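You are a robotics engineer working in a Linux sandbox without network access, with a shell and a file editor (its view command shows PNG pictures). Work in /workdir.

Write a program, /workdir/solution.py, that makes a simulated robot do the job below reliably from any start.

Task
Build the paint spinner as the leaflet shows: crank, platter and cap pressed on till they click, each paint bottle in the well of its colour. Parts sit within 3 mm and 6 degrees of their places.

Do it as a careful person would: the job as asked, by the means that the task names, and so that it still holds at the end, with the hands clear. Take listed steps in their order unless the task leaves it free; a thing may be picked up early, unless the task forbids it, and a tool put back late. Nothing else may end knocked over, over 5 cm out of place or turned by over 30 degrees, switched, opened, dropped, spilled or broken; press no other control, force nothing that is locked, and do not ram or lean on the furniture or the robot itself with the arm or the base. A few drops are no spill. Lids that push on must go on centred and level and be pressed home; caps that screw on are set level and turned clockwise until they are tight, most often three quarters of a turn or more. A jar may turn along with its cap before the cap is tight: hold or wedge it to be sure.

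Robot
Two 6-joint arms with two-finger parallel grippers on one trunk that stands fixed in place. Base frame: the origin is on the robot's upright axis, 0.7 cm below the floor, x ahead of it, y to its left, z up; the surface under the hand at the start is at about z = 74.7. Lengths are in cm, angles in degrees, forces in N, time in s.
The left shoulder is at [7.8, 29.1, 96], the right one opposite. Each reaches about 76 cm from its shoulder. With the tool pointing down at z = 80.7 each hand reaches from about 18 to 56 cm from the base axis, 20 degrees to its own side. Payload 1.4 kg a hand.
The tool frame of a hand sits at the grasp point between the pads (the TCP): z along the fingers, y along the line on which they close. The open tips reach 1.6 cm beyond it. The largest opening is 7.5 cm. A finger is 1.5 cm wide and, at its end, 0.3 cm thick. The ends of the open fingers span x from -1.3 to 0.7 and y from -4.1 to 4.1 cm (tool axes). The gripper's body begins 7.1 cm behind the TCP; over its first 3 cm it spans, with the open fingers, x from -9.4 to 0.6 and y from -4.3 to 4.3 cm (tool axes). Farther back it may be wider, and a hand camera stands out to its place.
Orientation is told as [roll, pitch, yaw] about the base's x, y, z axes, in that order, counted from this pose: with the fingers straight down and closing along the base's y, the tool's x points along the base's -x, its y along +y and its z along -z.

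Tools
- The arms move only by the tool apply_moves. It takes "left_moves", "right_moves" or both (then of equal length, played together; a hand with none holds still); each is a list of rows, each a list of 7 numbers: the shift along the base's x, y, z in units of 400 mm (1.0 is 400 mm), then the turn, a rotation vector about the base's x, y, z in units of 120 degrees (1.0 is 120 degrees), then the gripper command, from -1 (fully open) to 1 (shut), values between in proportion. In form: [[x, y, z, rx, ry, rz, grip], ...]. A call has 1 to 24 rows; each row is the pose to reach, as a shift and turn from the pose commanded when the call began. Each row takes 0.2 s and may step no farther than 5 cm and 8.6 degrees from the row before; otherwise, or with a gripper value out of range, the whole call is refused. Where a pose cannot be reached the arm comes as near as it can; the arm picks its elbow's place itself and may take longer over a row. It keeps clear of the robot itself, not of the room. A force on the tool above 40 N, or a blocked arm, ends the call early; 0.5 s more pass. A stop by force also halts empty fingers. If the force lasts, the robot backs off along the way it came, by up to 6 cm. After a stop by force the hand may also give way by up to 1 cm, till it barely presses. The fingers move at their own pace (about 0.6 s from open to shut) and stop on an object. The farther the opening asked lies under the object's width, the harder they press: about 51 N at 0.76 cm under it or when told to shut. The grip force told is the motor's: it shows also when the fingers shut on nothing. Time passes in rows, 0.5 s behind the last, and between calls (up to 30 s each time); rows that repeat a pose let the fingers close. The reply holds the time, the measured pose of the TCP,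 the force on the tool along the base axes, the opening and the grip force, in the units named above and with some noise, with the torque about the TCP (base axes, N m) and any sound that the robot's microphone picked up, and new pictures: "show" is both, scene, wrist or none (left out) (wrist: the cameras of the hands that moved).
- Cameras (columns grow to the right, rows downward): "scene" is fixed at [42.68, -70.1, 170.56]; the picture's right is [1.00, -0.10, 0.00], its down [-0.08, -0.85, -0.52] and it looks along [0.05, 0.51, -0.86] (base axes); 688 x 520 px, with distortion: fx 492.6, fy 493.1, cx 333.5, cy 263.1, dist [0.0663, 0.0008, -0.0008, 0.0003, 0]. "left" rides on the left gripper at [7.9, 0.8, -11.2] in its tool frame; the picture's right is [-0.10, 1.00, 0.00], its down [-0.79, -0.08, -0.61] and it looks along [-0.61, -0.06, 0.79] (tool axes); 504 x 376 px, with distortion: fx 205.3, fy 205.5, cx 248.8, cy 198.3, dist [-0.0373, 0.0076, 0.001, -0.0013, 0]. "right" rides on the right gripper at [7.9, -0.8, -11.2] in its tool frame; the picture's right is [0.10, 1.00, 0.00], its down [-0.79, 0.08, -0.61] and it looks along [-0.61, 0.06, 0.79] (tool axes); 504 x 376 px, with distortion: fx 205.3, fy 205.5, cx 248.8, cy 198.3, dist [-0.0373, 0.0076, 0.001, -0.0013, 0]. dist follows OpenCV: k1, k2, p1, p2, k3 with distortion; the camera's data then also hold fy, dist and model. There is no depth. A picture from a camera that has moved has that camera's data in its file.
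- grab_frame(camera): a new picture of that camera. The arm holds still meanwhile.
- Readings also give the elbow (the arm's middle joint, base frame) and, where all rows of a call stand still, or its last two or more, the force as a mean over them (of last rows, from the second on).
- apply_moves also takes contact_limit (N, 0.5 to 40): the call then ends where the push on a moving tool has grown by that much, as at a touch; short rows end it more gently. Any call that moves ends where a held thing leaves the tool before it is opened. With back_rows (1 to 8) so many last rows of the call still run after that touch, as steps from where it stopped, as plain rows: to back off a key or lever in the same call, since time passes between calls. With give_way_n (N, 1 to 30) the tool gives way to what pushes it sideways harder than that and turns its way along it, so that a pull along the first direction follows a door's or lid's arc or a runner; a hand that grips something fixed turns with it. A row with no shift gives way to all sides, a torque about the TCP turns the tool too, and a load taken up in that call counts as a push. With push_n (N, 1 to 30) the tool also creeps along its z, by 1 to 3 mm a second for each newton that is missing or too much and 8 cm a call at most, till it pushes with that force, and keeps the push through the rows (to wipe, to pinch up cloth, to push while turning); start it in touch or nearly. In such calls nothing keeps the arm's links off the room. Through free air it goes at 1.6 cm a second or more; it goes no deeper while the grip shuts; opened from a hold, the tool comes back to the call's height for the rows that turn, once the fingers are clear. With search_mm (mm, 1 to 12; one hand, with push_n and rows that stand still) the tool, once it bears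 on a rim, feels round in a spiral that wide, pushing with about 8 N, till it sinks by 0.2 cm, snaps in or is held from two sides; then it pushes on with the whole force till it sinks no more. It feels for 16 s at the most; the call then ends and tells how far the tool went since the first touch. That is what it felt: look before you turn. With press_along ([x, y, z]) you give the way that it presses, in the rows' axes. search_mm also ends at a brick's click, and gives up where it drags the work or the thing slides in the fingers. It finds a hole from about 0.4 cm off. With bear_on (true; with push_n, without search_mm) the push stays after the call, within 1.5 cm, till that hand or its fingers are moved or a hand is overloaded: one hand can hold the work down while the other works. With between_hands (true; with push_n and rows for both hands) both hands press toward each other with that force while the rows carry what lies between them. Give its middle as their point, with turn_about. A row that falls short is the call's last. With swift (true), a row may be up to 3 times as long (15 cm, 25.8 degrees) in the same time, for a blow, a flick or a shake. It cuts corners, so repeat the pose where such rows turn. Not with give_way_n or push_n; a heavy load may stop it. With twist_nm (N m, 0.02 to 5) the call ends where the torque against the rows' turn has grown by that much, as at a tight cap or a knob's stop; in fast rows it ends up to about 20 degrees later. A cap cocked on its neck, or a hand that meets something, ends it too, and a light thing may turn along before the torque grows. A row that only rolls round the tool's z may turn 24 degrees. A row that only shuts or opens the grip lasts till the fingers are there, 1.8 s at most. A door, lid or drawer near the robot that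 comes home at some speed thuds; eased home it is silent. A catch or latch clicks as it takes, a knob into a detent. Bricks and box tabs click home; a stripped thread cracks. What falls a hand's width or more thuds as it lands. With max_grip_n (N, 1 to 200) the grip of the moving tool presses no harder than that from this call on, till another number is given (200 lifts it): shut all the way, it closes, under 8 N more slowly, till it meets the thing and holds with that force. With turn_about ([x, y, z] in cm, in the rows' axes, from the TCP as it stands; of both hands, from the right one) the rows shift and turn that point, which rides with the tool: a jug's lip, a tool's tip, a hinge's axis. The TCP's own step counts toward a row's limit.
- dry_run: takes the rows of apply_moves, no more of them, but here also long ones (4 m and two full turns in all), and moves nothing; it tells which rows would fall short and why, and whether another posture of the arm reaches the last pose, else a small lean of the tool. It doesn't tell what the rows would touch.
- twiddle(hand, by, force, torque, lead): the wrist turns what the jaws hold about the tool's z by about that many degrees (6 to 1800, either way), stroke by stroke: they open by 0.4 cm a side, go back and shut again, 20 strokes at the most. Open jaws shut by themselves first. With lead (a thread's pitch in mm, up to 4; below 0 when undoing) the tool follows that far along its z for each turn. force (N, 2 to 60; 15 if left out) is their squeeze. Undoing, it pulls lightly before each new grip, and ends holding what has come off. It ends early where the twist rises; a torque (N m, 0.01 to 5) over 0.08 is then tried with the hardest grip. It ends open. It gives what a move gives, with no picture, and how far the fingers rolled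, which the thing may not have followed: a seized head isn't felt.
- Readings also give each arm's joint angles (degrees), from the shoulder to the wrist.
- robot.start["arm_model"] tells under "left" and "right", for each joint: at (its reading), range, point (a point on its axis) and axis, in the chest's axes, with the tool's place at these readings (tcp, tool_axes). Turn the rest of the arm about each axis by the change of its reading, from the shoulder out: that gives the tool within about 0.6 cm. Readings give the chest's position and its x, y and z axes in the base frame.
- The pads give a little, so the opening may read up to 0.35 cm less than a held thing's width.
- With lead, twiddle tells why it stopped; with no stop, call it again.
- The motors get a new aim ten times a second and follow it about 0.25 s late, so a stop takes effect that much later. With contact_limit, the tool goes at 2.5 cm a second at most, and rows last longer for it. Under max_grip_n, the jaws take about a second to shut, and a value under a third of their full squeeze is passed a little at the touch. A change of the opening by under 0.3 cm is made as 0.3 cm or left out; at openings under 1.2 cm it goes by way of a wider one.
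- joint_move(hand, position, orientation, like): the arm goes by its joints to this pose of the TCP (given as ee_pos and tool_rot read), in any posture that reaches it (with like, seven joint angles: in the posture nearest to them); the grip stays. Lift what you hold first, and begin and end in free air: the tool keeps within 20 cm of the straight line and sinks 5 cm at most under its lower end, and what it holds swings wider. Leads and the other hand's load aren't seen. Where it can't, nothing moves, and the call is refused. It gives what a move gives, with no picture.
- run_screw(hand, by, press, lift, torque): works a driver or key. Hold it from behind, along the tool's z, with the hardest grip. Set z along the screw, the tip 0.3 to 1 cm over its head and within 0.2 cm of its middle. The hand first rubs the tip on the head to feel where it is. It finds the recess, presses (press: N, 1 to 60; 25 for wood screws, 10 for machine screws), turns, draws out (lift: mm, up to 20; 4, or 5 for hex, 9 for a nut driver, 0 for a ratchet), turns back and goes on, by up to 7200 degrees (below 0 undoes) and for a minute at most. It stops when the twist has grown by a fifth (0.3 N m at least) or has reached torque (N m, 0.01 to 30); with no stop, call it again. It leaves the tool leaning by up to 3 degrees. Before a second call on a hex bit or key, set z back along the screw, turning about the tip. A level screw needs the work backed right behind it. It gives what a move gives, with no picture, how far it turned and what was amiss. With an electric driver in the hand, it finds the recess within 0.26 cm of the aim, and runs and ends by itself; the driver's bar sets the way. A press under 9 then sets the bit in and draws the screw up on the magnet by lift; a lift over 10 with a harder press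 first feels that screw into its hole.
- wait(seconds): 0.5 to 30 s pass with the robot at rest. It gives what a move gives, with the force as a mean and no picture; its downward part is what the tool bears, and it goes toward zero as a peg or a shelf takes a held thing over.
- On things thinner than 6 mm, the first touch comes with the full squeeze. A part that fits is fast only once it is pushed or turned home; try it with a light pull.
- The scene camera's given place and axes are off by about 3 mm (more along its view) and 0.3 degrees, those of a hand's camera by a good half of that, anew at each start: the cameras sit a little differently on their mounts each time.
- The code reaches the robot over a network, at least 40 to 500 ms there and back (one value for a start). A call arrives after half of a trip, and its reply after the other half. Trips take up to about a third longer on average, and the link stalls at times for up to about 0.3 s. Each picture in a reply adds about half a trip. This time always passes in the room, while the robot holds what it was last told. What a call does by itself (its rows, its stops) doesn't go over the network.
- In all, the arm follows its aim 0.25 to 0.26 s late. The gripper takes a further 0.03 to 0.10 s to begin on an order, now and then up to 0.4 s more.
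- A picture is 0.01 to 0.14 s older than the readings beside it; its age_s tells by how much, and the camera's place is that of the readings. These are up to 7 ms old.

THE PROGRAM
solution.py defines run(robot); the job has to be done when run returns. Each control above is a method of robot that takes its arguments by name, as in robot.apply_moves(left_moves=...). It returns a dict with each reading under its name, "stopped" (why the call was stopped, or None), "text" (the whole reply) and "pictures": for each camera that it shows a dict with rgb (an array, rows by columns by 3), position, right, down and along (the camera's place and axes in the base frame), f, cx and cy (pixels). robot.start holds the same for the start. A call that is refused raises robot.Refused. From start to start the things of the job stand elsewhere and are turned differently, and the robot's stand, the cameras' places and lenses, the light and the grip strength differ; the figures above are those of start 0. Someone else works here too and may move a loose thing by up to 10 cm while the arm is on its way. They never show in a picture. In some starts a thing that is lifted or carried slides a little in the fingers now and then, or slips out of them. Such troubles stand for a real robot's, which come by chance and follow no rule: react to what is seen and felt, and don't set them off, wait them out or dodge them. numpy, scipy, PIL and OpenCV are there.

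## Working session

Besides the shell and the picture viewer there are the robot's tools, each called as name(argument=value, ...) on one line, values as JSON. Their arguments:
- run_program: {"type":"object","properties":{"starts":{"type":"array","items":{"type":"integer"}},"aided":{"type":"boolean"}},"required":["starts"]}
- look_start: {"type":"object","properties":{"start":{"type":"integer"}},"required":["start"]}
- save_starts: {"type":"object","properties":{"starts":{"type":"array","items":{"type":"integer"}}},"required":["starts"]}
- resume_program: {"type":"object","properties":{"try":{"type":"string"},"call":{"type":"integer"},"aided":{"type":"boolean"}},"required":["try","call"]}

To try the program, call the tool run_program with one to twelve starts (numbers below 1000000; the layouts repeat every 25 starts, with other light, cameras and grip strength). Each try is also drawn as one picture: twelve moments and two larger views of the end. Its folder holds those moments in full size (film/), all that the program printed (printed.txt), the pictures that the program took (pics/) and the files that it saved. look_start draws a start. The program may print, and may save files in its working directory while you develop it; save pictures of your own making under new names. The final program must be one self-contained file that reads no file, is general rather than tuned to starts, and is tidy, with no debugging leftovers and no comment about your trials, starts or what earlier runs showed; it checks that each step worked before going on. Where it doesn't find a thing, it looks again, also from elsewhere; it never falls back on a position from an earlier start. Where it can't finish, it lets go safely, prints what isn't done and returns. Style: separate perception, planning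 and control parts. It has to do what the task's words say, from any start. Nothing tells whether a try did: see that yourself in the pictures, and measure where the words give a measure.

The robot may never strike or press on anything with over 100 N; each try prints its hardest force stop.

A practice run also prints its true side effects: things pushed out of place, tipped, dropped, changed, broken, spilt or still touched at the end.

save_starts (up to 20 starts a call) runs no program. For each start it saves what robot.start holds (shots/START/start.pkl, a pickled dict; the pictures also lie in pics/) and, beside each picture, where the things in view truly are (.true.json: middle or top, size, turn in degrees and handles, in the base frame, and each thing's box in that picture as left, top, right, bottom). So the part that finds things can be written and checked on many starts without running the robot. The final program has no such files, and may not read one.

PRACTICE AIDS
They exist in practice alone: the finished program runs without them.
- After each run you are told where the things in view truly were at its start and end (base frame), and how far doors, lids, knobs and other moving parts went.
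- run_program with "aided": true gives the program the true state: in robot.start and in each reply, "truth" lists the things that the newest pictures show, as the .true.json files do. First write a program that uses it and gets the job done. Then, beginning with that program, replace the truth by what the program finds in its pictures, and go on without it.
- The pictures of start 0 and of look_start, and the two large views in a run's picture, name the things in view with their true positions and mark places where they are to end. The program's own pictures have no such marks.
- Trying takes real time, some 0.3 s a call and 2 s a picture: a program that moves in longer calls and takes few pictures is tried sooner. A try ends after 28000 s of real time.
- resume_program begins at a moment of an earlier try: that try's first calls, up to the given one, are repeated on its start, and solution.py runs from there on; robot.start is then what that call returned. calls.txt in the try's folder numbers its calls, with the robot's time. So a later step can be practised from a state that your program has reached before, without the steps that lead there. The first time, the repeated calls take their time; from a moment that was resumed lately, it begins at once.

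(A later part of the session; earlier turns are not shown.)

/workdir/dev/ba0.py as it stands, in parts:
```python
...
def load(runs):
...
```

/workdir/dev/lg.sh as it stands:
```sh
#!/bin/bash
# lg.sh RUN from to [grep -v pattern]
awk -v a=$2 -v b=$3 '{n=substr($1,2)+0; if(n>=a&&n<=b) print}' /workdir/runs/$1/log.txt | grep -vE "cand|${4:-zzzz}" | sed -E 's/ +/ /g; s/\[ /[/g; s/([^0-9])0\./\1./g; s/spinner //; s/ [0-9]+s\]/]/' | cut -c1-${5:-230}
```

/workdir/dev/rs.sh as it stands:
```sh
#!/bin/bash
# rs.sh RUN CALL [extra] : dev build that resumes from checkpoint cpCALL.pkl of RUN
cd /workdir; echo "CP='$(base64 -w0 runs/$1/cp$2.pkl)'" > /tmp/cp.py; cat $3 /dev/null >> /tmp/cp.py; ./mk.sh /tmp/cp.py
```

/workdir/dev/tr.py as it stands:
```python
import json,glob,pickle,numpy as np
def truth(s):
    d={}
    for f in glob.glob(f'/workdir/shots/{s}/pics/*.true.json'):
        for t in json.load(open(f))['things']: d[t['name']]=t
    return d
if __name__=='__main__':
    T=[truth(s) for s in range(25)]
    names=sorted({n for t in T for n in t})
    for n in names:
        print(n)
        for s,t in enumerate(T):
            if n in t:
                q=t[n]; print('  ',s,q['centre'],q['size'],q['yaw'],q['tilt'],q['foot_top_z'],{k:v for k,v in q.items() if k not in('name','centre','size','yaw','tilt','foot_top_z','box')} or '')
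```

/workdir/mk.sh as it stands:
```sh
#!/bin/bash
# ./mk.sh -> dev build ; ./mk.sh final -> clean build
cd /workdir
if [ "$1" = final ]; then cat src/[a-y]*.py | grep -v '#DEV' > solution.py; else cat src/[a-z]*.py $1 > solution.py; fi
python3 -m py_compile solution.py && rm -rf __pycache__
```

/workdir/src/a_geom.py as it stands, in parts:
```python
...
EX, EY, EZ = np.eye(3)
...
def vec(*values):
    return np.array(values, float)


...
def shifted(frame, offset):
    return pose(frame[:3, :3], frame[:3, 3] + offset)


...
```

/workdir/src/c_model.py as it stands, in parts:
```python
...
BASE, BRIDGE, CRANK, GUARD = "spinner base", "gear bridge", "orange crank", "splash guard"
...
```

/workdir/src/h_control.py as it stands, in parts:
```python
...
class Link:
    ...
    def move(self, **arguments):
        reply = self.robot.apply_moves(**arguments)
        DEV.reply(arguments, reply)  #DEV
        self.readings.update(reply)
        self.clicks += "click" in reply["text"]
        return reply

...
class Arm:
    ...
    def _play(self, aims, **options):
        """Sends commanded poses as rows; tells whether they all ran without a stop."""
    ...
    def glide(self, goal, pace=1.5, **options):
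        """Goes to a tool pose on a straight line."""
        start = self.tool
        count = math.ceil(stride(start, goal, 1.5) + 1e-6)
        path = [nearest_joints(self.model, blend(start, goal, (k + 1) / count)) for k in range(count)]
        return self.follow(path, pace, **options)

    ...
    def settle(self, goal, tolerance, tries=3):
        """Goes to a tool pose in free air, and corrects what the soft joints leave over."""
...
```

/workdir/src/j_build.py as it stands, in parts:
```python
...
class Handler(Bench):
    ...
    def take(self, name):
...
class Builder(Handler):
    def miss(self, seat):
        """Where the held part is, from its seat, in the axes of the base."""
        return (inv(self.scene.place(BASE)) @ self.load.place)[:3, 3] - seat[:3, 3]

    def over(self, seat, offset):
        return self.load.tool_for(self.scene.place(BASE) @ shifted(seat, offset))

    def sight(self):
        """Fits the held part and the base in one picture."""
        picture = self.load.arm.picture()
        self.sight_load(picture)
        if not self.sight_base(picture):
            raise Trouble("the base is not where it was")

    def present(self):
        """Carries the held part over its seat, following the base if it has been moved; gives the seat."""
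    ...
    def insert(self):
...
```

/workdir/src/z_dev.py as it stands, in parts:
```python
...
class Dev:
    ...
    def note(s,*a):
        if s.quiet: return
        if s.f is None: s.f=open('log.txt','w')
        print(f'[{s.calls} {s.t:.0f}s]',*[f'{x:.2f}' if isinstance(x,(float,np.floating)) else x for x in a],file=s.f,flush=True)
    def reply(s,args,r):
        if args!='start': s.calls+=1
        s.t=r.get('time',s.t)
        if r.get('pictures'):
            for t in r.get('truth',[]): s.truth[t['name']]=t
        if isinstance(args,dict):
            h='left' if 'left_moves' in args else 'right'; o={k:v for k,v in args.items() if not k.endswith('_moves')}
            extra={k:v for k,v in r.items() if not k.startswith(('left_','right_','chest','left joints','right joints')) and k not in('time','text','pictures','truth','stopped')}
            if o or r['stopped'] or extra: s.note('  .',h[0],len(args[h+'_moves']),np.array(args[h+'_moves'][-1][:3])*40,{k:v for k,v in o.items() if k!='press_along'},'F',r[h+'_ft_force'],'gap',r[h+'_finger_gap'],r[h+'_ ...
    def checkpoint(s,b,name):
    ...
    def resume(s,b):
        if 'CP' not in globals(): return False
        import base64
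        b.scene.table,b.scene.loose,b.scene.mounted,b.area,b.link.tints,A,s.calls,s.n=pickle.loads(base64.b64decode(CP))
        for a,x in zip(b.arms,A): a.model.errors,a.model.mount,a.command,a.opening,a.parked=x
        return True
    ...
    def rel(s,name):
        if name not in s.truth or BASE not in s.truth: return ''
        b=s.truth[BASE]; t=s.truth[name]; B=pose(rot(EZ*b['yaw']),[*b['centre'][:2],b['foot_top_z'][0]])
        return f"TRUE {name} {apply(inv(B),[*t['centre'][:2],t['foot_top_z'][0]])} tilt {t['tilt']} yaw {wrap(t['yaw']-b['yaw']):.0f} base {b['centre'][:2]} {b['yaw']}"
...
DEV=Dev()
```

```bash
cd /workdir && sed -n 1,150p src/e_find.py
```

```text
def fit_thing(view, name, expected, sigmas, reaches, pivot=None):
    """Fits one thing of the kit; a gear is tried with its teeth in several places."""
    kind = KINDS[name]
    pivot = pose(None, apply(expected, kind.shape.middle)) if pivot is None else pivot
    fits = [fit_outline([view], kind.shape, expected, pivot, sigmas, reaches)]
    if name in TEETH and 0.25 < fits[0].support < 0.9:
        for turn in (spun(kind.period * share) for share in (-0.25, 0.25, 0.5)):
            fits.append(fit_outline([view], kind.shape, expected @ turn, pivot, sigmas, (4, 3, 2, 2), fits[0].place @ turn))
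    return max(fits, key=lambda fit: fit.support)


# =====================================================================
# Perception: finding things and keeping track of them
# =====================================================================

WORKSPACE = (vec(15, -80), vec(88, 80))


def match_template(picture, polygons, colour, slack):
    """Slides painted polygons over the picture: the best score and its shift in pixels."""
    corners = np.concatenate([hull for _, hull in polygons])
    extent = max(np.ptp(corners, axis=0).max(), 4)
    scale = min(1.5, 48 / extent)
    origin = corners.min(0) - 5 / scale
    size = np.ceil(np.ptp(corners, axis=0) * scale).astype(int) + 11
    labels = np.full(size[::-1], 255, np.uint8)
    for name, hull in polygons:
        cv2.fillConvexPoly(labels, np.rint((hull - origin) * scale * 8).astype(np.int32), COLOUR_INDEX[name], shift=3)
    pad = int(min(slack * scale, 60)) + 14
    warp = np.column_stack([np.eye(2) * scale, pad - origin * scale])

    def share(name, mask):
        window = cv2.warpAffine(picture.chance(name), warp, tuple(map(int, size + 2 * pad)))
        return cv2.matchTemplate(window, mask.astype(np.float32) / np.float32(mask.sum()), cv2.TM_CCORR)

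    inside = labels != 255
    around = cv2.dilate(inside.astype(np.uint8), np.ones((9, 9), np.uint8)).astype(bool) & ~inside
    shares = [share(COLOURS[k], labels == k) for k in np.unique(labels[inside]) if COLOURS[k] not in ("steel", "brass")]
    _, score, _, peak = cv2.minMaxLoc(np.mean(shares, axis=0) - share(colour, around))
    return score, (np.array(peak) - pad) / scale


class Scene:
    """Where the things are: loose ones in the robot's frame, mounted ones in the frame of the base."""

    def __init__(self):
        self.table = ROUGH_TABLE_Z
        self.loose, self.mounted = {}, {}

    def place(self, name):
        return self.loose[BASE] @ self.mounted[name] if name in self.mounted else self.loose.get(name)

    def bodies(self, *without):
        return [(KINDS[name].shape, self.place(name)) for name in (*self.loose, *self.mounted) if name not in without]

    def view(self, picture, *without):
        return View(picture, picture.camera, picture.hand + self.bodies(*without))

    def _spot(self, picture, pixel, height):
        """The point at a height above the table that a pixel shows, or None outside the workspace."""
        eye, ray = picture.camera[:3, 3], picture.camera[:3, :3] @ picture.rays(pixel)[0]
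        spot = eye + ray * (self.table + height - eye[2]) / min(ray[2], -1e-3)
        return spot if np.all((spot[:2] > WORKSPACE[0]) & (spot[:2] < WORKSPACE[1])) else None

    def _blobs(self, view, name):
        """Middles and half sizes of the patches of a thing's colour that nothing known explains."""
        kind, picture = KINDS[name], view.picture
        mask = (picture.chance(kind.colour) > 0.5).astype(np.uint8)
        for shape, place in self.bodies(name) + picture.hand:
            for colour, hull in view.polygons(shape, place):
                if colour == kind.colour:
                    cv2.fillConvexPoly(mask, np.rint(hull).astype(np.int32), 0)
        large = kind.colour in ("white", "black", "wood", "green")
        mask = cv2.morphologyEx(mask, cv2.MORPH_OPEN, np.ones((5, 5) if large else (2, 2), np.uint8))
        _, _, stats, middles = cv2.connectedComponentsWithStats(mask)
        blobs = []
        for (_, _, width, height, count), middle in zip(stats[1:], middles[1:]):
            spot = self._spot(picture, middle, 2.0)
            if spot is not None:
                area = count * (apply(view.into, spot)[2] / picture.focal[0]) ** 2
                if (12 if large else 1) < area < 12 * kind.shape.radius ** 2:
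                    blobs.append((area, middle, max(width, height) / 2))
        return [blob[1:] for blob in sorted(blobs, key=lambda blob: -blob[0])[:5]]

    def _guesses(self, view, name):
        """Poses in which the thing would cover a patch of its colour, the best first."""
        kind, picture, guesses = KINDS[name], view.picture, []
        if name in BOARDS:
            return self._board_guesses(name)
        turns = np.arange(0, 360, 10 if kind.shape.radius > 10 else 20)
        stances = [spun(turn) @ stance for stance in kind.stances
                   for turn in ([0] if kind.round and abs(stance[2, 2]) > 0.99 else turns)]
        for middle, slack in self._blobs(view, name):
            for stance in stances:
                anchor = apply(stance, kind.anchor)
                height = anchor[2] + RESTING_HEIGHT.get(name, (0.4,))[0]
                spot = self._spot(picture, middle, height)
                polygons = spot is not None and view.polygons(kind.shape, shifted(stance, spot - anchor))
                if polygons:
                    score, shift = match_template(picture, polygons, kind.colour, slack)
                    spot = self._spot(picture, middle + shift, height)
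                    if spot is not None and score > 0.3:
                        guesses.append((score, shifted(stance, spot - anchor)))
        return [place for _, place in sorted(guesses, key=lambda guess: -guess[0] - 0.03 * guess[1][2, 2])[:3]]

    def _board_guesses(self, name):
        """A board lies under the part that it holds up, and faces about the same way as the base."""
        part, spot = BOARDS[name]
        if part not in self.loose:
            return []
        under = vec(*self.loose[part][:2, 3], self.table)
        facing = heading(self.loose[BASE if KINDS[part].round else part][:3, 0])
        return [shifted(spun(facing + turn), under) @ pose(None, -spot) for turn in (0, -12, 12)]

    def find(self, name, pictures, tilt=None):
        """Seeks a thing anywhere in the pictures and notes its pose; tells whether it was found."""
        kind, views = KINDS[name], [self.view(picture, name) for picture in pictures]
        height = RESTING_HEIGHT.get(name, (0.4, 0.5))[1]
        tilt = tilt or (0.3 if name in (BASE, *BOARDS) else 1.0 if name in (BRIDGE, CARD) else 5.0)
        best, best_score = None, 0.0
        for view in views:
            for guess in self._guesses(view, name):
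                scale = view.picture.focal[0] / norm(apply(view.into, guess[:3, 3]))
                reach = int(np.clip(scale * kind.shape.radius * 0.25, 4, 18))
                fit = fit_thing(view, name, guess, (2, 2, height, tilt, tilt, 15), (reach, reach // 2 + 2, 3, 2))
                fills = np.array([other.fill(kind.shape, fit.place) for other in views]) if fit.good(0.55) else None
                if fills is None or fills[views.index(view)].min() < 0.4:
                    continue
                fill = np.average(fills[:, 0], weights=fills[:, 1])
                score = fit.support * fill * (1 + 0.05 * math.log(scale * fills[views.index(view), 1] ** 2))
                score -= 0.03 * ((fit.place[2, 3] - guess[2, 3]) ** 2 + 1 - guess[2, 2])
                DEV.note('cand', name, views.index(view), fit.place[:3, 3], fit.support, fit.count, fill, score)  #DEV
                if fill > 0.5 and score > best_score:
                    best, best_score = fit.place, score
        if best is not None:
            self.loose[name] = best
        return best is not None

    def track(self, name, picture):
        """Fits a thing near its noted pose; gives the pose, or None if it is not seen there."""
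        view, kind = self.view(picture, name), KINDS[name]
        sigmas = (0.6, 0.6, 0.3, 0.5, 0.5, 2) if name in (BASE, *BOARDS) else (0.6, 0.6, 0.4, 5, 5, 8)
        for reaches in ((12, 7, 4, 2, 2), (6, 4, 3, 2)):
            fit = fit_thing(view, name, self.place(name), sigmas, reaches)
            if fit.good(0.65, 40) and view.fill(kind.shape, fit.place)[0] > 0.55:
                DEV.fit('track', view, name, fit)  #DEV
                return fit.place
        DEV.fit('lost', view, name, fit)  #DEV
```

```bash
cd /workdir && cat dev/fs.py; python3 dev/fs.py 013_start2 428,430,435,437,447,449 3 0.62
```

```text
# fs.py RUN n1,n2,.. cols scale [crop x,y,w,h]
import sys,cv2; sys.path.insert(0,'/workdir/dev')
from show import tile
sc=float(sys.argv[4]); c=eval(sys.argv[5]) if len(sys.argv)>5 else (0,0,1008,752); ims=[]
for n in sys.argv[2].split(','):
    run=sys.argv[1]
    if ':' in n: s,n=n.split(':'); run=run+'_start'+s
    im=cv2.resize(cv2.imread(f'/workdir/runs/{run}/fit{int(n):03d}.jpg')[c[1]:c[1]+c[3],c[0]:c[0]+c[2]],None,fx=sc,fy=sc,interpolation=cv2.INTER_AREA)
    cv2.putText(im,run[9:]+':'+n,(3,15),0,.5,(0,0,255),2); ims.append(im)
cv2.imwrite('/workdir/view/v.png',tile(ims,int(sys.argv[3])))
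```

View /workdir/view/v.png

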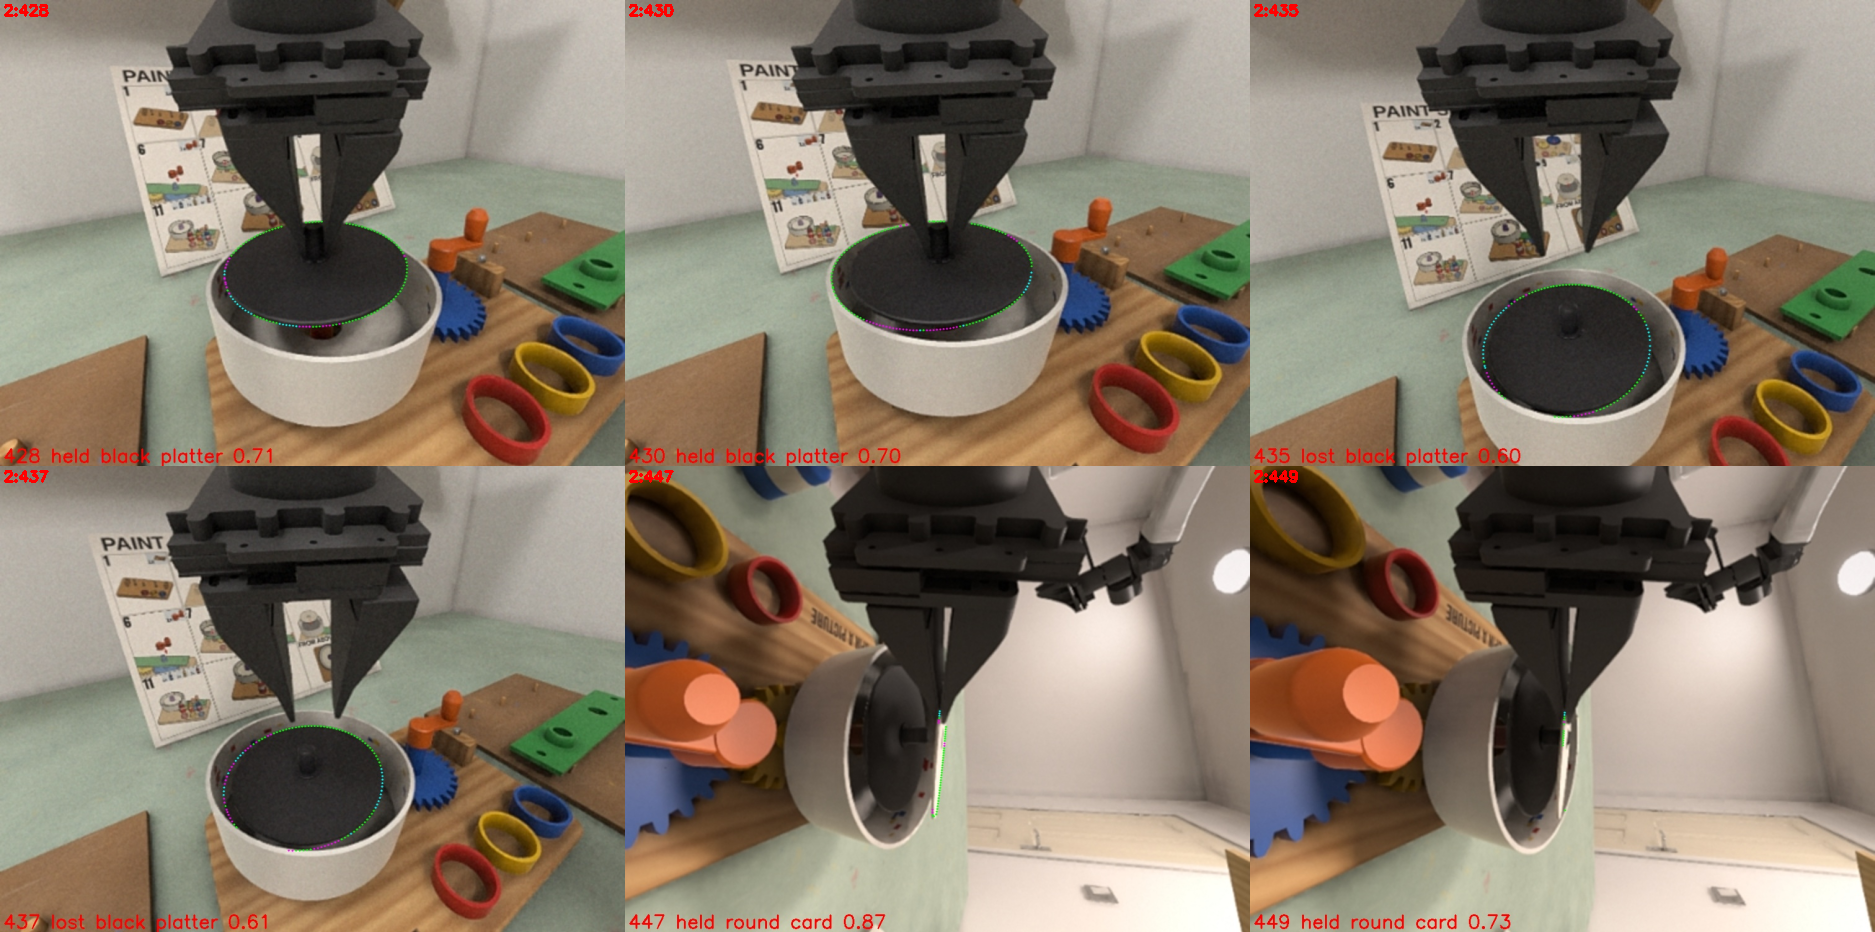

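```bash
cd /workdir && cat dev/ed.py && sed -i 's/self.clicks += "click" in reply\["text"\]/self.clicks += any(sound in str(reply.get("heard")) for sound in ("snap", "click"))/' src/h_control.py && sed -i "s/(r\['stopped'\] or '')\[:70\]/(r['stopped'] or '').replace('stopped in ','').replace('the force on the tool changed by as much','FORCE')[:90]/" src/z_dev.py && cat > exp/br.py <<'EOF'

def run(robot):
    DEV.reply('start', robot.start)
    b=Builder(robot); DEV.resume(b)
    b.take(BRIDGE); seat=b.present(); arm=b.load.arm
    def sink(f,rows,r=0,turns=2.5):
        aims=[shifted(arm.command, r*min(1,(k+1)/(rows*.7))*min(1,(rows-1-k)/2)*vec(math.cos(k/rows*turns*6.28),math.sin(k/rows*turns*6.28),0)) for k in range(rows)]
        arm._play(aims,push_n=f,press_along=[0,0,-1]); DEV.note('   miss',b.miss(seat))
    for f,off in ((2,(0,0)),(1,(.25,0)),(2,(0,.25)),(1,(-.2,-.2)),(3,(.2,-.2)),(2,(-.25,0))):
        DEV.note('--- try',f,off)
        arm.settle(b.over(seat,EZ*4.3),.2); b.sight()
        arm.settle(b.over(seat,vec(*off,4.15)),.12); DEV.note('hover',b.miss(seat))
        sink(f,6); sink(f,12); b.sight(); DEV.note('seen',b.miss(seat),DEV.rel(BRIDGE))
        for k in range(3):
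            if b.miss(seat)[2]<.25: break
            sink(f,24,.35); b.sight(); DEV.note('seen',b.miss(seat),DEV.rel(BRIDGE))
        arm.glide(shifted(arm.tool,EZ*(4.3-b.miss(seat)[2])),.5)
EOF
dev/rs.sh 013_start2 130 exp/br.py
```

```text
def sub(f,a,b):
    f='/workdir/src/'+f if '/' not in f else f
    s=open(f).read(); assert s.count(a)==1,(f,a[:60],s.count(a)); open(f,'w').write(s.replace(a,b))
def cut(f,a,b,new):
    """replace from marker a up to (not including) marker b"""
    f='/workdir/src/'+f if '/' not in f else f
    s=open(f).read(); assert s.count(a)==1,(f,a,s.count(a)); i=s.index(a); j=s.index(b,i+1) if b else len(s); open(f,'w').write(s[:i]+new+s[j:])
```

resume_program(try="013_start2", call=130, aided=true)

```text
start 2: the program ran to its end; ended at 391 s after 88 calls; force stops 0; side effects: spin bridge is still touched; picture: runs/014_start2/film.png
truly, at the start (base frame, cm): spinner base middle [53.2, -1.2, 77.8], turned -93.0 degrees; red gear middle [29.7, -23.1, 78.1], turned 105.0 degrees; yellow gear middle [69.3, -20.6, 76.1], turned 129.0 degrees; blue gear middle [62.4, -47.8, 78.2], turned -123.0 degrees; gear bridge middle [48.1, -31.5, 77.7], turned -93.0 degrees; splash guard middle [60.6, 42.7, 77.9], turned 0.0 degrees; round card middle [47.5, 23.7, 77.9], turned -90.0 degrees; red paint bottle middle [36.7, -22.1, 79.8], turned 73.0 degrees; yellow paint bottle middle [43.0, -49.1, 79.0], turned -101.0 degrees; blue paint bottle middle [37.0, -1.4, 79.0], turned -13.0 degrees; orange crank middle [33.6, -14.4, 75.8], turned 60.0 degrees; black platter middle [35.4, 8.5, 76.6], turned 170.0 degrees; purple cap middle [49.5, 34.4, 76.9], turned -172.0 degrees; gear board middle [48.6, -31.5, 75.9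], turned -93.0 degrees; bowl board middle [53.5, 30.5, 76.8], turned -90.0 degrees
truly, at the end (base frame, cm): spinner base middle [53.2, -1.2, 77.8], turned -93.0 degrees; red gear middle [56.0, 4.6, 80.2], turned 125.0 degrees; yellow gear middle [55.8, 0.1, 78.3], turned 177.0 degrees; blue gear middle [55.4, -6.9, 80.6], turned -57.0 degrees; gear bridge middle [55.6, -2.2, 84.3], turned -93.0 degrees; splash guard middle [60.6, 42.7, 77.9], turned 0.0 degrees; round card middle [47.5, 23.7, 77.9], turned -90.0 degrees; red paint bottle middle [36.7, -22.1, 79.8], turned 73.0 degrees; yellow paint bottle middle [43.0, -49.1, 79.0], turned -101.0 degrees; blue paint bottle middle [37.0, -1.4, 79.0], turned -13.0 degrees; orange crank middle [33.6, -14.4, 75.8], turned 60.0 degrees; black platter middle [35.4, 8.5, 76.6], turned 170.0 degrees; purple cap middle [49.5, 34.4, 76.9], turned -172.0 degrees; spinner leaflet middle [88.2, -4.8, 88.1], turned -89.0 degrees; gear board middle [48.6, -31.5, 75.9], turned -93.0 degrees; bowl board middle [53.5, 30.5, 76.8], turned -90.0 degrees
```

```bash
cd /workdir; dev/lg.sh 014_start2 143 300 "fit#|held change" 130 | sed 's/base \[53.*//'
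```

```text
[147] hover [.04 -.04 4.08]
[148] . r 6 [. . .] {'push_n': 2} F [5.0, 1.9, .2] gap 4.91 52.70 
[148] miss [.09 -.19 2.75]
[149] . r 12 [. . .] {'push_n': 2} F [1.2, .5, .5] gap 4.91 52.60 
[149] miss [.02 -.11 .98]
[150] seen [.03 -.03 1.07] TRUE gear bridge [.87 2.55 5.8 ] tilt 2 yaw 0 
[151] . r 24 [. . .] {'push_n': 2} F [4.4, 2.0, 4.1] gap 4.91 52.30 
[151] miss [-.07 -.09 .1 ]
[152] seen [-.07 -.03 .12] TRUE gear bridge [.77 2.54 5. ] tilt 2 yaw 0 
[153] --- try 1 (.25, 0)
[160] hover [.3 .09 4.24]
[161] . r 6 [. . .] {'push_n': 1} F [-1.9, -1.0, -1.0] gap 4.91 53.30 
[161] miss [.33 .05 3.54]
[162] . r 12 [. . .] {'push_n': 1} F [5.4, 1.7, .1] gap 4.91 53.20 
[162] miss [.25 .03 2.52]
[163] seen [.12 .03 2.55] TRUE gear bridge [.96 2.65 7.3 ] tilt 1 yaw 0 
[164] . r 24 [. . .] {'push_n': 1} F [1.1, .8, -1.5] gap 4.91 53.20 
[164] miss [.04 -.06 .33]
[165] seen [-.02 -.06 .28] TRUE gear bridge [.87 2.55 5. ] tilt 2 yaw 0 
[166] . r 24 [. . .] {'push_n': 1} F [1.2, 1.3, 3.9] gap 4.91 52.80 
[166] miss [-.05 -.05 -.02]
[167] seen [-.04 -.03 .12] TRUE gear bridge [.87 2.55 5. ] tilt 2 yaw 0 
[168] --- try 2 (0, .25)
[174] hover [. .37 4.31]
[175] . r 6 [. . .] {'push_n': 2} F [4.4, 1.6, -.7] gap 4.91 52.50 
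[175] miss [.07 .14 2.91]
[176] . r 12 [. . .] {'push_n': 2} F [4.5, .4, 3.5] gap 4.91 52.90 
[176] miss [-.22 .11 2.34]
[177] seen [-.19 .21 2.44] TRUE gear bridge [.65 2.84 7. ] tilt 2 yaw 0 
[178] . r 24 [. . .] {'push_n': 2} F [-6.5, -2.5, 1.0] gap 4.91 52.80 
[178] miss [-.25 .22 2.43]
[179] seen [-.25 .24 2.43] TRUE gear bridge [.65 2.84 7. ] tilt 2 yaw 1 
[180] . r 24 [. . .] {'push_n': 2} F [-4.6, -2.5, 2.0] gap 4.91 53.40 
[180] miss [-.25 .25 2.43]
[181] seen [-.26 .23 2.43] TRUE gear bridge [.65 2.84 7. ] tilt 2 yaw 1 
[182] . r 24 [. . .] {'push_n': 2} F [-4.8, -2.1, .5] gap 4.91 53.30 
[182] miss [-.26 .23 2.43]
[183] seen [-.26 .21 2.44] TRUE gear bridge [.65 2.84 7. ] tilt 2 yaw 1 
[184] --- try 1 (-.2, -.2)
[189] hover [-.19 -.13 4.22]
[190] . r 6 [. . .] {'push_n': 1} F [-.1, .5, .3] gap 4.91 53.00 
[190] miss [-.13 -.17 3.77]
[191] . r 12 [. . .] {'push_n': 1} F [3.9, .1, -.1] gap 4.91 53.00 
[191] miss [-.1 -.22 2.62]
[192] seen [-.16 -.19 2.64] TRUE gear bridge [.67 2.44 7.4 ] tilt 1 yaw 0 
[193] . r 24 [. . .] {'push_n': 1} F [-1.5, -1.5, -.4] gap 4.91 53.00 
[193] miss [-.19 -.13 .52]
[194] seen [-.08 -.01 .5 ] TRUE gear bridge [.77 2.54 5.4 ] tilt 1 yaw 0 
[195] . r 24 [. . .] {'push_n': 1} F [4.5, 1.4, 4.1] gap 4.91 53.00 
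[195] miss [-.05 -.04 .05]
[196] seen [-.09 -.04 .1 ] TRUE gear bridge [.77 2.54 5. ] tilt 1 yaw 0 
[197] --- try 3 (.2, -.2)
[203] hover [.22 -.32 4.04]
[204] . r 6 [. . .] {'push_n': 3} F [2.6, 1.1, .4] gap 4.91 53.50 
[204] miss [.23 -.31 2.84]
[205] . r 12 [. . .] {'push_n': 3} F [-4.2, -2.1, .1] gap 4.91 52.90 
[205] miss [.14 -.1 .06]
[206] seen [-.01 -.08 .09] TRUE gear bridge [.87 2.45 5. ] tilt 0 yaw 0 
[207] --- try 2 (-.25, 0)
[210] hover [-.19 -.01 4.09]
[211] . r 6 [. . .] {'push_n': 2} F [1.6, .6, .2] gap 4.91 52.70 
[211] miss [-.08 -.22 3. ]
[212] . r 12 [. . .] {'push_n': 2} F [-4.9, -1.4, -.2] gap 4.91 52.80 
[212] miss [-.09 -.24 .73]
[213] seen [.03 -.12 .72] TRUE gear bridge [.87 2.45 5.6 ] tilt 0 yaw 0 
[214] . r 24 [. . .] {'push_n': 2} F [-.5, .6, 4.2] gap 4.91 53.20 
[214] miss [-.09 -.04 .02]
[215] seen [-.1 -.02 .07] TRUE gear bridge [.77 2.54 5. ] tilt 0 yaw 0 
```

```bash
cd /workdir && sed -n 150,175p src/e_find.py; dev/lg.sh 013_start2 818 826 "held change|base base" 170; dev/lg.sh 013_start2 985 995 "base base|\. l" 170; cat src/f_plan.py
```

```text
        DEV.fit('lost', view, name, fit)  #DEV
        return None

    def refresh(self, name, picture):
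        """Brings a loose thing's pose up to date; tells whether the picture shows the thing."""
        place = self.track(name, picture)
        if place is not None:
            self.loose[name] = place
        return place is not None or self.find(name, [picture])

    def refresh_around(self, name, picture):
        """Does so for a thing's neighbours, and for whatever has left its place in the picture."""
        middle = apply(self.place(name), KINDS[name].shape.middle)
        for other in [each for each in self.loose if each != name]:
            shape, place = KINDS[other].shape, self.loose[other]
            fill, seen = self.view(picture, other).fill(shape, place)
            if seen > 0.3 and (fill < 0.4 or shape.distance(apply(inv(place), middle)) < 6):
                self.refresh(other, picture)


# =====================================================================
# Perception: calibrating an arm from its own pictures
# =====================================================================

ERROR_SIGMAS = vec(10, 1.5, 2, 5, 3, 4, 10, 10, 10, 0.15, 0.15, 0.2)
POSTURE_NOISE = vec(0.1, 0.1, 0.1, 0.2, 0.2, 0.2)
[820] fit#345 track splash guard .82 194 sd [.01 .01 .02 .18 .21 .99] err [.15 -.09 .39] tilt .9/0 yaw -.0
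[820] plan splash guard left -.69 slant 20.93 [5. 61. 54. 43. 3. -8.] [. -6.7 3. ] 2.10 None
[823] . l 5 [. -.04 -2.73] {'contact_limit': 7} F [-5.8, .0, -.3] gap 2.12 .10 stopped in row 2 (left hand): the force on the tool changed by as much 
[824] TROUBLE the hand met something on its way to the splash guard
[824] plan splash guard left .27 slant 21.01 [21. 59. 57. 41. -. 8.] [. 6.7 3. ] 2.10 None
[992] fit#425 held black platter .97 127 sd [.01 .01 .03 .54 .12 .93] err [.08 -.36 .04] tilt .8/0 yaw -.0
[992] held change [-.1 -.02 -.07] [-.4 -.1 -.85]
[994] fit#426 held black platter .85 127 sd [.01 .01 .03 .62 .13 1.07] err [.33 -.18 .1 ] tilt .4/1 yaw .0
[994] held change [-.01 -. .04] [-.51 -.07 -.59]
[994] fit#427 base base .91 209 sd [.04 .03 .03 .11 .17 .07] err [.18 -.14 .45] tilt .1/0 yaw .1


# =====================================================================
# Planning: clearance, paths and places to look from
# =====================================================================

CRUISE_HEIGHT, CRUISE_RADIUS = 10.5, 56.0
PARKED = {"left": vec(60, -10, 105, 60, 0, 0), "right": vec(-60, -10, 105, 60, 0, 0)}
TRUNK = Shape(("black", prism(oblong(17.5, 43), 0, 86)), *[("black", rod(6, 86, 102, root[:2])) for root in ARM_ROOT.values()])


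def distances(scene, cloud, *without):
    """How far points are from the table, the trunk and the things, up to 2 cm; under a thing there is no room."""
    flat = cloud.reshape(-1, 3)
    least = np.minimum(flat[:, 2] - scene.table, 2.0)
    x, y, z = np.ascontiguousarray(flat.T)
    for shape, place in scene.bodies(*without) + [(TRUNK, np.eye(4))]:
        corners = apply(place, shape.points)
        low, high = corners.min(0) - 2, corners.max(0) + 2
        near = np.flatnonzero((x > low[0]) & (x < high[0]) & (y > low[1]) & (y < high[1]) & (z < high[2]))
        local = apply(inv(place), flat[near])
        if place[2, 2] > 0.9:
            local[:, 2] = np.maximum(local[:, 2], 0.07)
        least[near] = np.minimum(least[near], shape.distance(local))
    return least.reshape(cloud.shape[:-1])


def clearance(scene, tools, points, *without):
    """For each tool pose, the least distance of the given points of the hand."""
    tools = np.asarray(tools)
    return distances(scene, points @ np.swapaxes(tools[..., :3, :3], -1, -2) + tools[..., None, :3, 3], *without).min(-1)


def nearest_joints(model, tool):
    """Joints that reach a pose, or come close to it within their limits."""
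    return np.clip(model.joints_for(tool)[0], JOINT_LOW + 1, JOINT_HIGH - 1)


def between(a, b):
    """Joint postures from a (left out) to b, a few degrees apart."""
    return list(np.linspace(a, b, int(abs(b - a).max() / 3) + 2)[1:])


def climb(model, tool, points, floor):
    """Postures that raise the hand till all its points are above a floor, then draw it in."""
    path = [nearest_joints(model, tool)]
    while apply(model.tool_at(path[-1]), points)[:, 2].min() < floor and len(path) < 25:
        tool = shifted(tool, EZ * 1.5)
        path.append(nearest_joints(model, tool))
    outward = model.outward(tool[:3, 3])
    for back in np.arange(2, norm(outward) - CRUISE_RADIUS, 2):
        path.append(nearest_joints(model, shifted(tool, -unit(outward) * back)))
    return path


def plan_path(scene, model, start, goal, points, *without):
    """Joint postures from one tool pose to another: straight if near and free, else over everything."""
    def room(path):
        return clearance(scene, [model.tool_at(q) for q in path], points, *without)

    path = between(nearest_joints(model, start), nearest_joints(model, goal))
    if norm(difference(start, goal)[0]) < 12 and room(path).min() > 1.2:
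        return path
    for extra in (0, 3, 6, 10):
        floor = scene.table + CRUISE_HEIGHT + extra
        up, down = climb(model, start, points, floor), climb(model, goal, points, floor)
        across = between(up[-1], down[-1])
        lowest = min(apply(model.tool_at(q), points)[:, 2].min() for q in across)
        if room(across).min() > 1.2 and lowest > scene.table + CRUISE_HEIGHT - 1:
            break
    return up[1:] + across + down[-2::-1]


def look_pose(model, target, distance, turn=0.0, lean=0.0, floor=0.0):
    """A reachable tool pose whose camera has the target in the free half of its picture, or None."""
    sight, points = rot(EY * -16) @ EZ, hand_points(FULL_OPENING)
    for farther, more in sorted(itertools.product(range(0, 24, 3), range(-20, 50, 5)), key=lambda c: c[0] * 3 + abs(c[1])):
        rotation = tool_rotation(heading(model.outward(target)) + turn, lean + more)
        tool = pose(rotation, target - rotation @ (model.mount[:3, 3] + sight * (distance + farther)))
        if model.joints_for(tool)[1] > 5 and apply(tool, points)[:, 2].min() > floor:
            return tool
    return None


def survey_poses(model, table, turn):
    """High tool poses from which the hand's camera sees that arm's side of the table."""
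    side, poses = (1 if model.hand == "left" else -1), []
    for bearing, radius, height, lean in ((-50, 27, 24, 5), (-12, 48, 23, 22), (25, 48, 23, 22), (25, 27, 24, 5)):
        yaw = side * bearing + turn
        spot = ARM_ROOT[model.hand] * (1, 1, 0) + rot(EZ * yaw) @ vec(radius, 0, table + height)
        poses.append(pose(tool_rotation(yaw, lean), spot))
    return poses


def kit_area(scene):
    """The outline round all that stands on the table: within it there is sure to be table."""
    return cv2.convexHull(np.concatenate([apply(place, shape.points)[:, :2] for shape, place in scene.bodies()]).astype(np.float32))
```

```bash
cd /workdir && grep -hE "(cmp|track|held) black platter" runs/01[0-3]*/log.txt | sed -E 's/ +/ /g; s/sd \[[^]]*\]//' | head -12; grep -hE "cmp" runs/013*/log.txt | sed -E 's/ +/ /g'; dev/lg.sh 013_start2 980 992 "\. l" 170; grep -n -A14 "def depth_of" src/d_vision.py; python3 -c "
import sys; sys.path.insert(0,'dev')
from tr import truth
t=truth(2); print(t['black platter']); print(t['purple cap']); print(t['round card'])"
```

```text
[46 84s] cmp black platter err [-0.09 -0.13 -0.32] tilt 0.1/0 yaw 0.0
[46 90s] cmp black platter err [-0.75 0.47 -1.17] tilt 1.4/0 yaw -0.0
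[46 72s] cmp black platter err [-0.3 -0.68 -0.26] tilt 1.7/0 yaw -0.0
[46 73s] cmp black platter err [ 0.04 0.51 -0.97] tilt 0.9/0 yaw 0.0
[44 72s] cmp black platter err [-0.55 -0.48 -0.22] tilt 1.5/0 yaw 0.0
[177 351s] fit#76 track black platter 0.97 124  err [-0.37 -0.56 0.17] tilt 2.1/0 yaw 0.0
[184 361s] fit#77 held black platter 1.00 132  err [-0.45 -0.44 0.24] tilt 1.3/0 yaw -0.0
[186 365s] fit#78 held black platter 0.58 130  err [-0.15 -0.54 0.23] tilt 0.6/1 yaw -0.0
[44 86s] cmp black platter err [-0.03 -0.67 0.13] tilt 1.0/0 yaw 0.0
[44 69s] cmp black platter err [-0.02 -0.14 -0.14] tilt 1.3/0 yaw -0.0
[44 71s] cmp black platter err [-0.55 -0.37 -0.27] tilt 1.2/0 yaw 0.0
[46 71s] cmp black platter err [-0.01 -0.21 -0.13] tilt 1.3/0 yaw 0.0
[46 71s] cmp red gear err [ 0.12 -0.26 0.12] tilt 0.2/0 yaw 0.1
[46 71s] cmp yellow gear err [ 0.24 -0.04 -0.04] tilt 1.7/0 yaw 8.6
[46 71s] cmp blue gear err [ 0.1 -0.61 0.1 ] tilt 7.1/7 yaw 0.2
[46 71s] cmp gear bridge err [-0.8 -1.21 0.32] tilt 3.8/0 yaw 1.3
[46 71s] cmp orange crank err [-0.02 -0.51 -0.2 ] tilt 90.5/89 yaw -0.5
[46 71s] cmp splash guard err [-0.07 -0.31 -0.13] tilt 0.5/0 yaw 0.0
[46 71s] cmp black platter err [-0.01 -0.21 -0.13] tilt 1.3/0 yaw 0.0
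[46 71s] cmp round card err [ 0.15 -0.29 0.12] tilt 0.3/0 yaw 0.0
[46 71s] cmp purple cap err [-0.26 -0.26 -0.05] tilt 1.2/0 yaw -0.0
[46 71s] cmp blue paint bottle err [-0.15 -0.17 0.28] tilt 0.3/0 yaw -0.0
[46 71s] cmp yellow paint bottle err [-0.62 -0.63 0.37] tilt 1.5/0 yaw -0.0
[46 71s] cmp red paint bottle err [ 0.24 -0.27 -0.02] tilt 1.1/0 yaw -0.0
[46 71s] cmp gear board err [-0.57 -0.88 -0.22] tilt 1.1/0 yaw 0.1
[46 71s] cmp bowl board err [-0.17 -0.22 -0.23] tilt 0.6/0 yaw 0.0
[980] fit#422 base base .88 86 sd [.04 .03 .04 .14 .14 .08] err [-.01 -.39 .38] tilt .3/0 yaw -.3
[980] fit#423 track splash guard .87 183 sd [.01 .01 .03 .21 .2 .88] err [.06 -.35 .26] tilt 4.8/5 yaw .0
[980] ON BASE [-5.98 2.56 5.26] 4.68 92.81 TRUE splash guard [-5.74 2.6 4.4 ] tilt 5 yaw 65 base [53.2, -1.2] -93.0
[980] ===== black platter
[980] plan black platter left .46 slant 28.68 [-37. 21. 131. -2. 1. -.] [. . 2.9] 2.96 None
[983] fit#424 track black platter .92 125 sd [.02 .02 .03 .18 .17 1.28] err [-.04 -.3 -.09] tilt .6/0 yaw .0
[983] plan black platter left -.52 slant 29.38 [-37. 21. 132. -4. 1. -1.] [. . 2.9] 2.96 None
[992] fit#425 held black platter .97 127 sd [.01 .01 .03 .54 .12 .93] err [.08 -.36 .04] tilt .8/0 yaw -.0
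[992] held change [-.1 -.02 -.07] [-.4 -.1 -.85]
84:    def depth_of(self, colour):
85-        """Like chance, but black goes on growing with darkness, so that it stands out against shaded white."""
86-        if colour != "black":
87-            return self.chance(colour)
88-        return self.chance(colour) * np.clip(0.55 - self.brightness, 1, 2.2)
89-
90-    def project(self, points):
91-        """Pixels of points given in the camera's frame."""
92-        x, y = np.moveaxis(np.clip(points[..., :2] / np.maximum(points[..., 2:], 1e-3), -2, 2), -1, 0)
93-        k1, k2, p1, p2, k3 = self.lens
94-        r2 = x * x + y * y
95-        gain = 1 + r2 * (k1 + r2 * (k2 + r2 * k3))
96-        bent = np.stack([x * gain + 2 * p1 * x * y + p2 * (r2 + 2 * x * x),
97-                         y * gain + 2 * p2 * x * y + p1 * (r2 + 2 * y * y)], -1)
98-        return bent * self.focal + self.centre
{'name': 'black platter', 'centre': [35.4, 8.5, 76.6], 'size': [10.4, 10.4, 3.6], 'yaw': 170.0, 'tilt': 0, 'foot_top_z': [74.8, 78.4], 'box': [195, 105, 254, 163]}
{'name': 'purple cap', 'centre': [49.5, 34.4, 76.9], 'size': [2.8, 2.8, 2.7], 'yaw': -172.0, 'tilt': 0, 'foot_top_z': [75.6, 78.3], 'box': [346, 186, 363, 203]}
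{'name': 'round card', 'centre': [47.5, 23.7, 77.9], 'size': [10.0, 10.0, 0.2], 'yaw': -90.0, 'tilt': 0, 'foot_top_z': [77.8, 77.9], 'box': [282, 171, 332, 212]}
```

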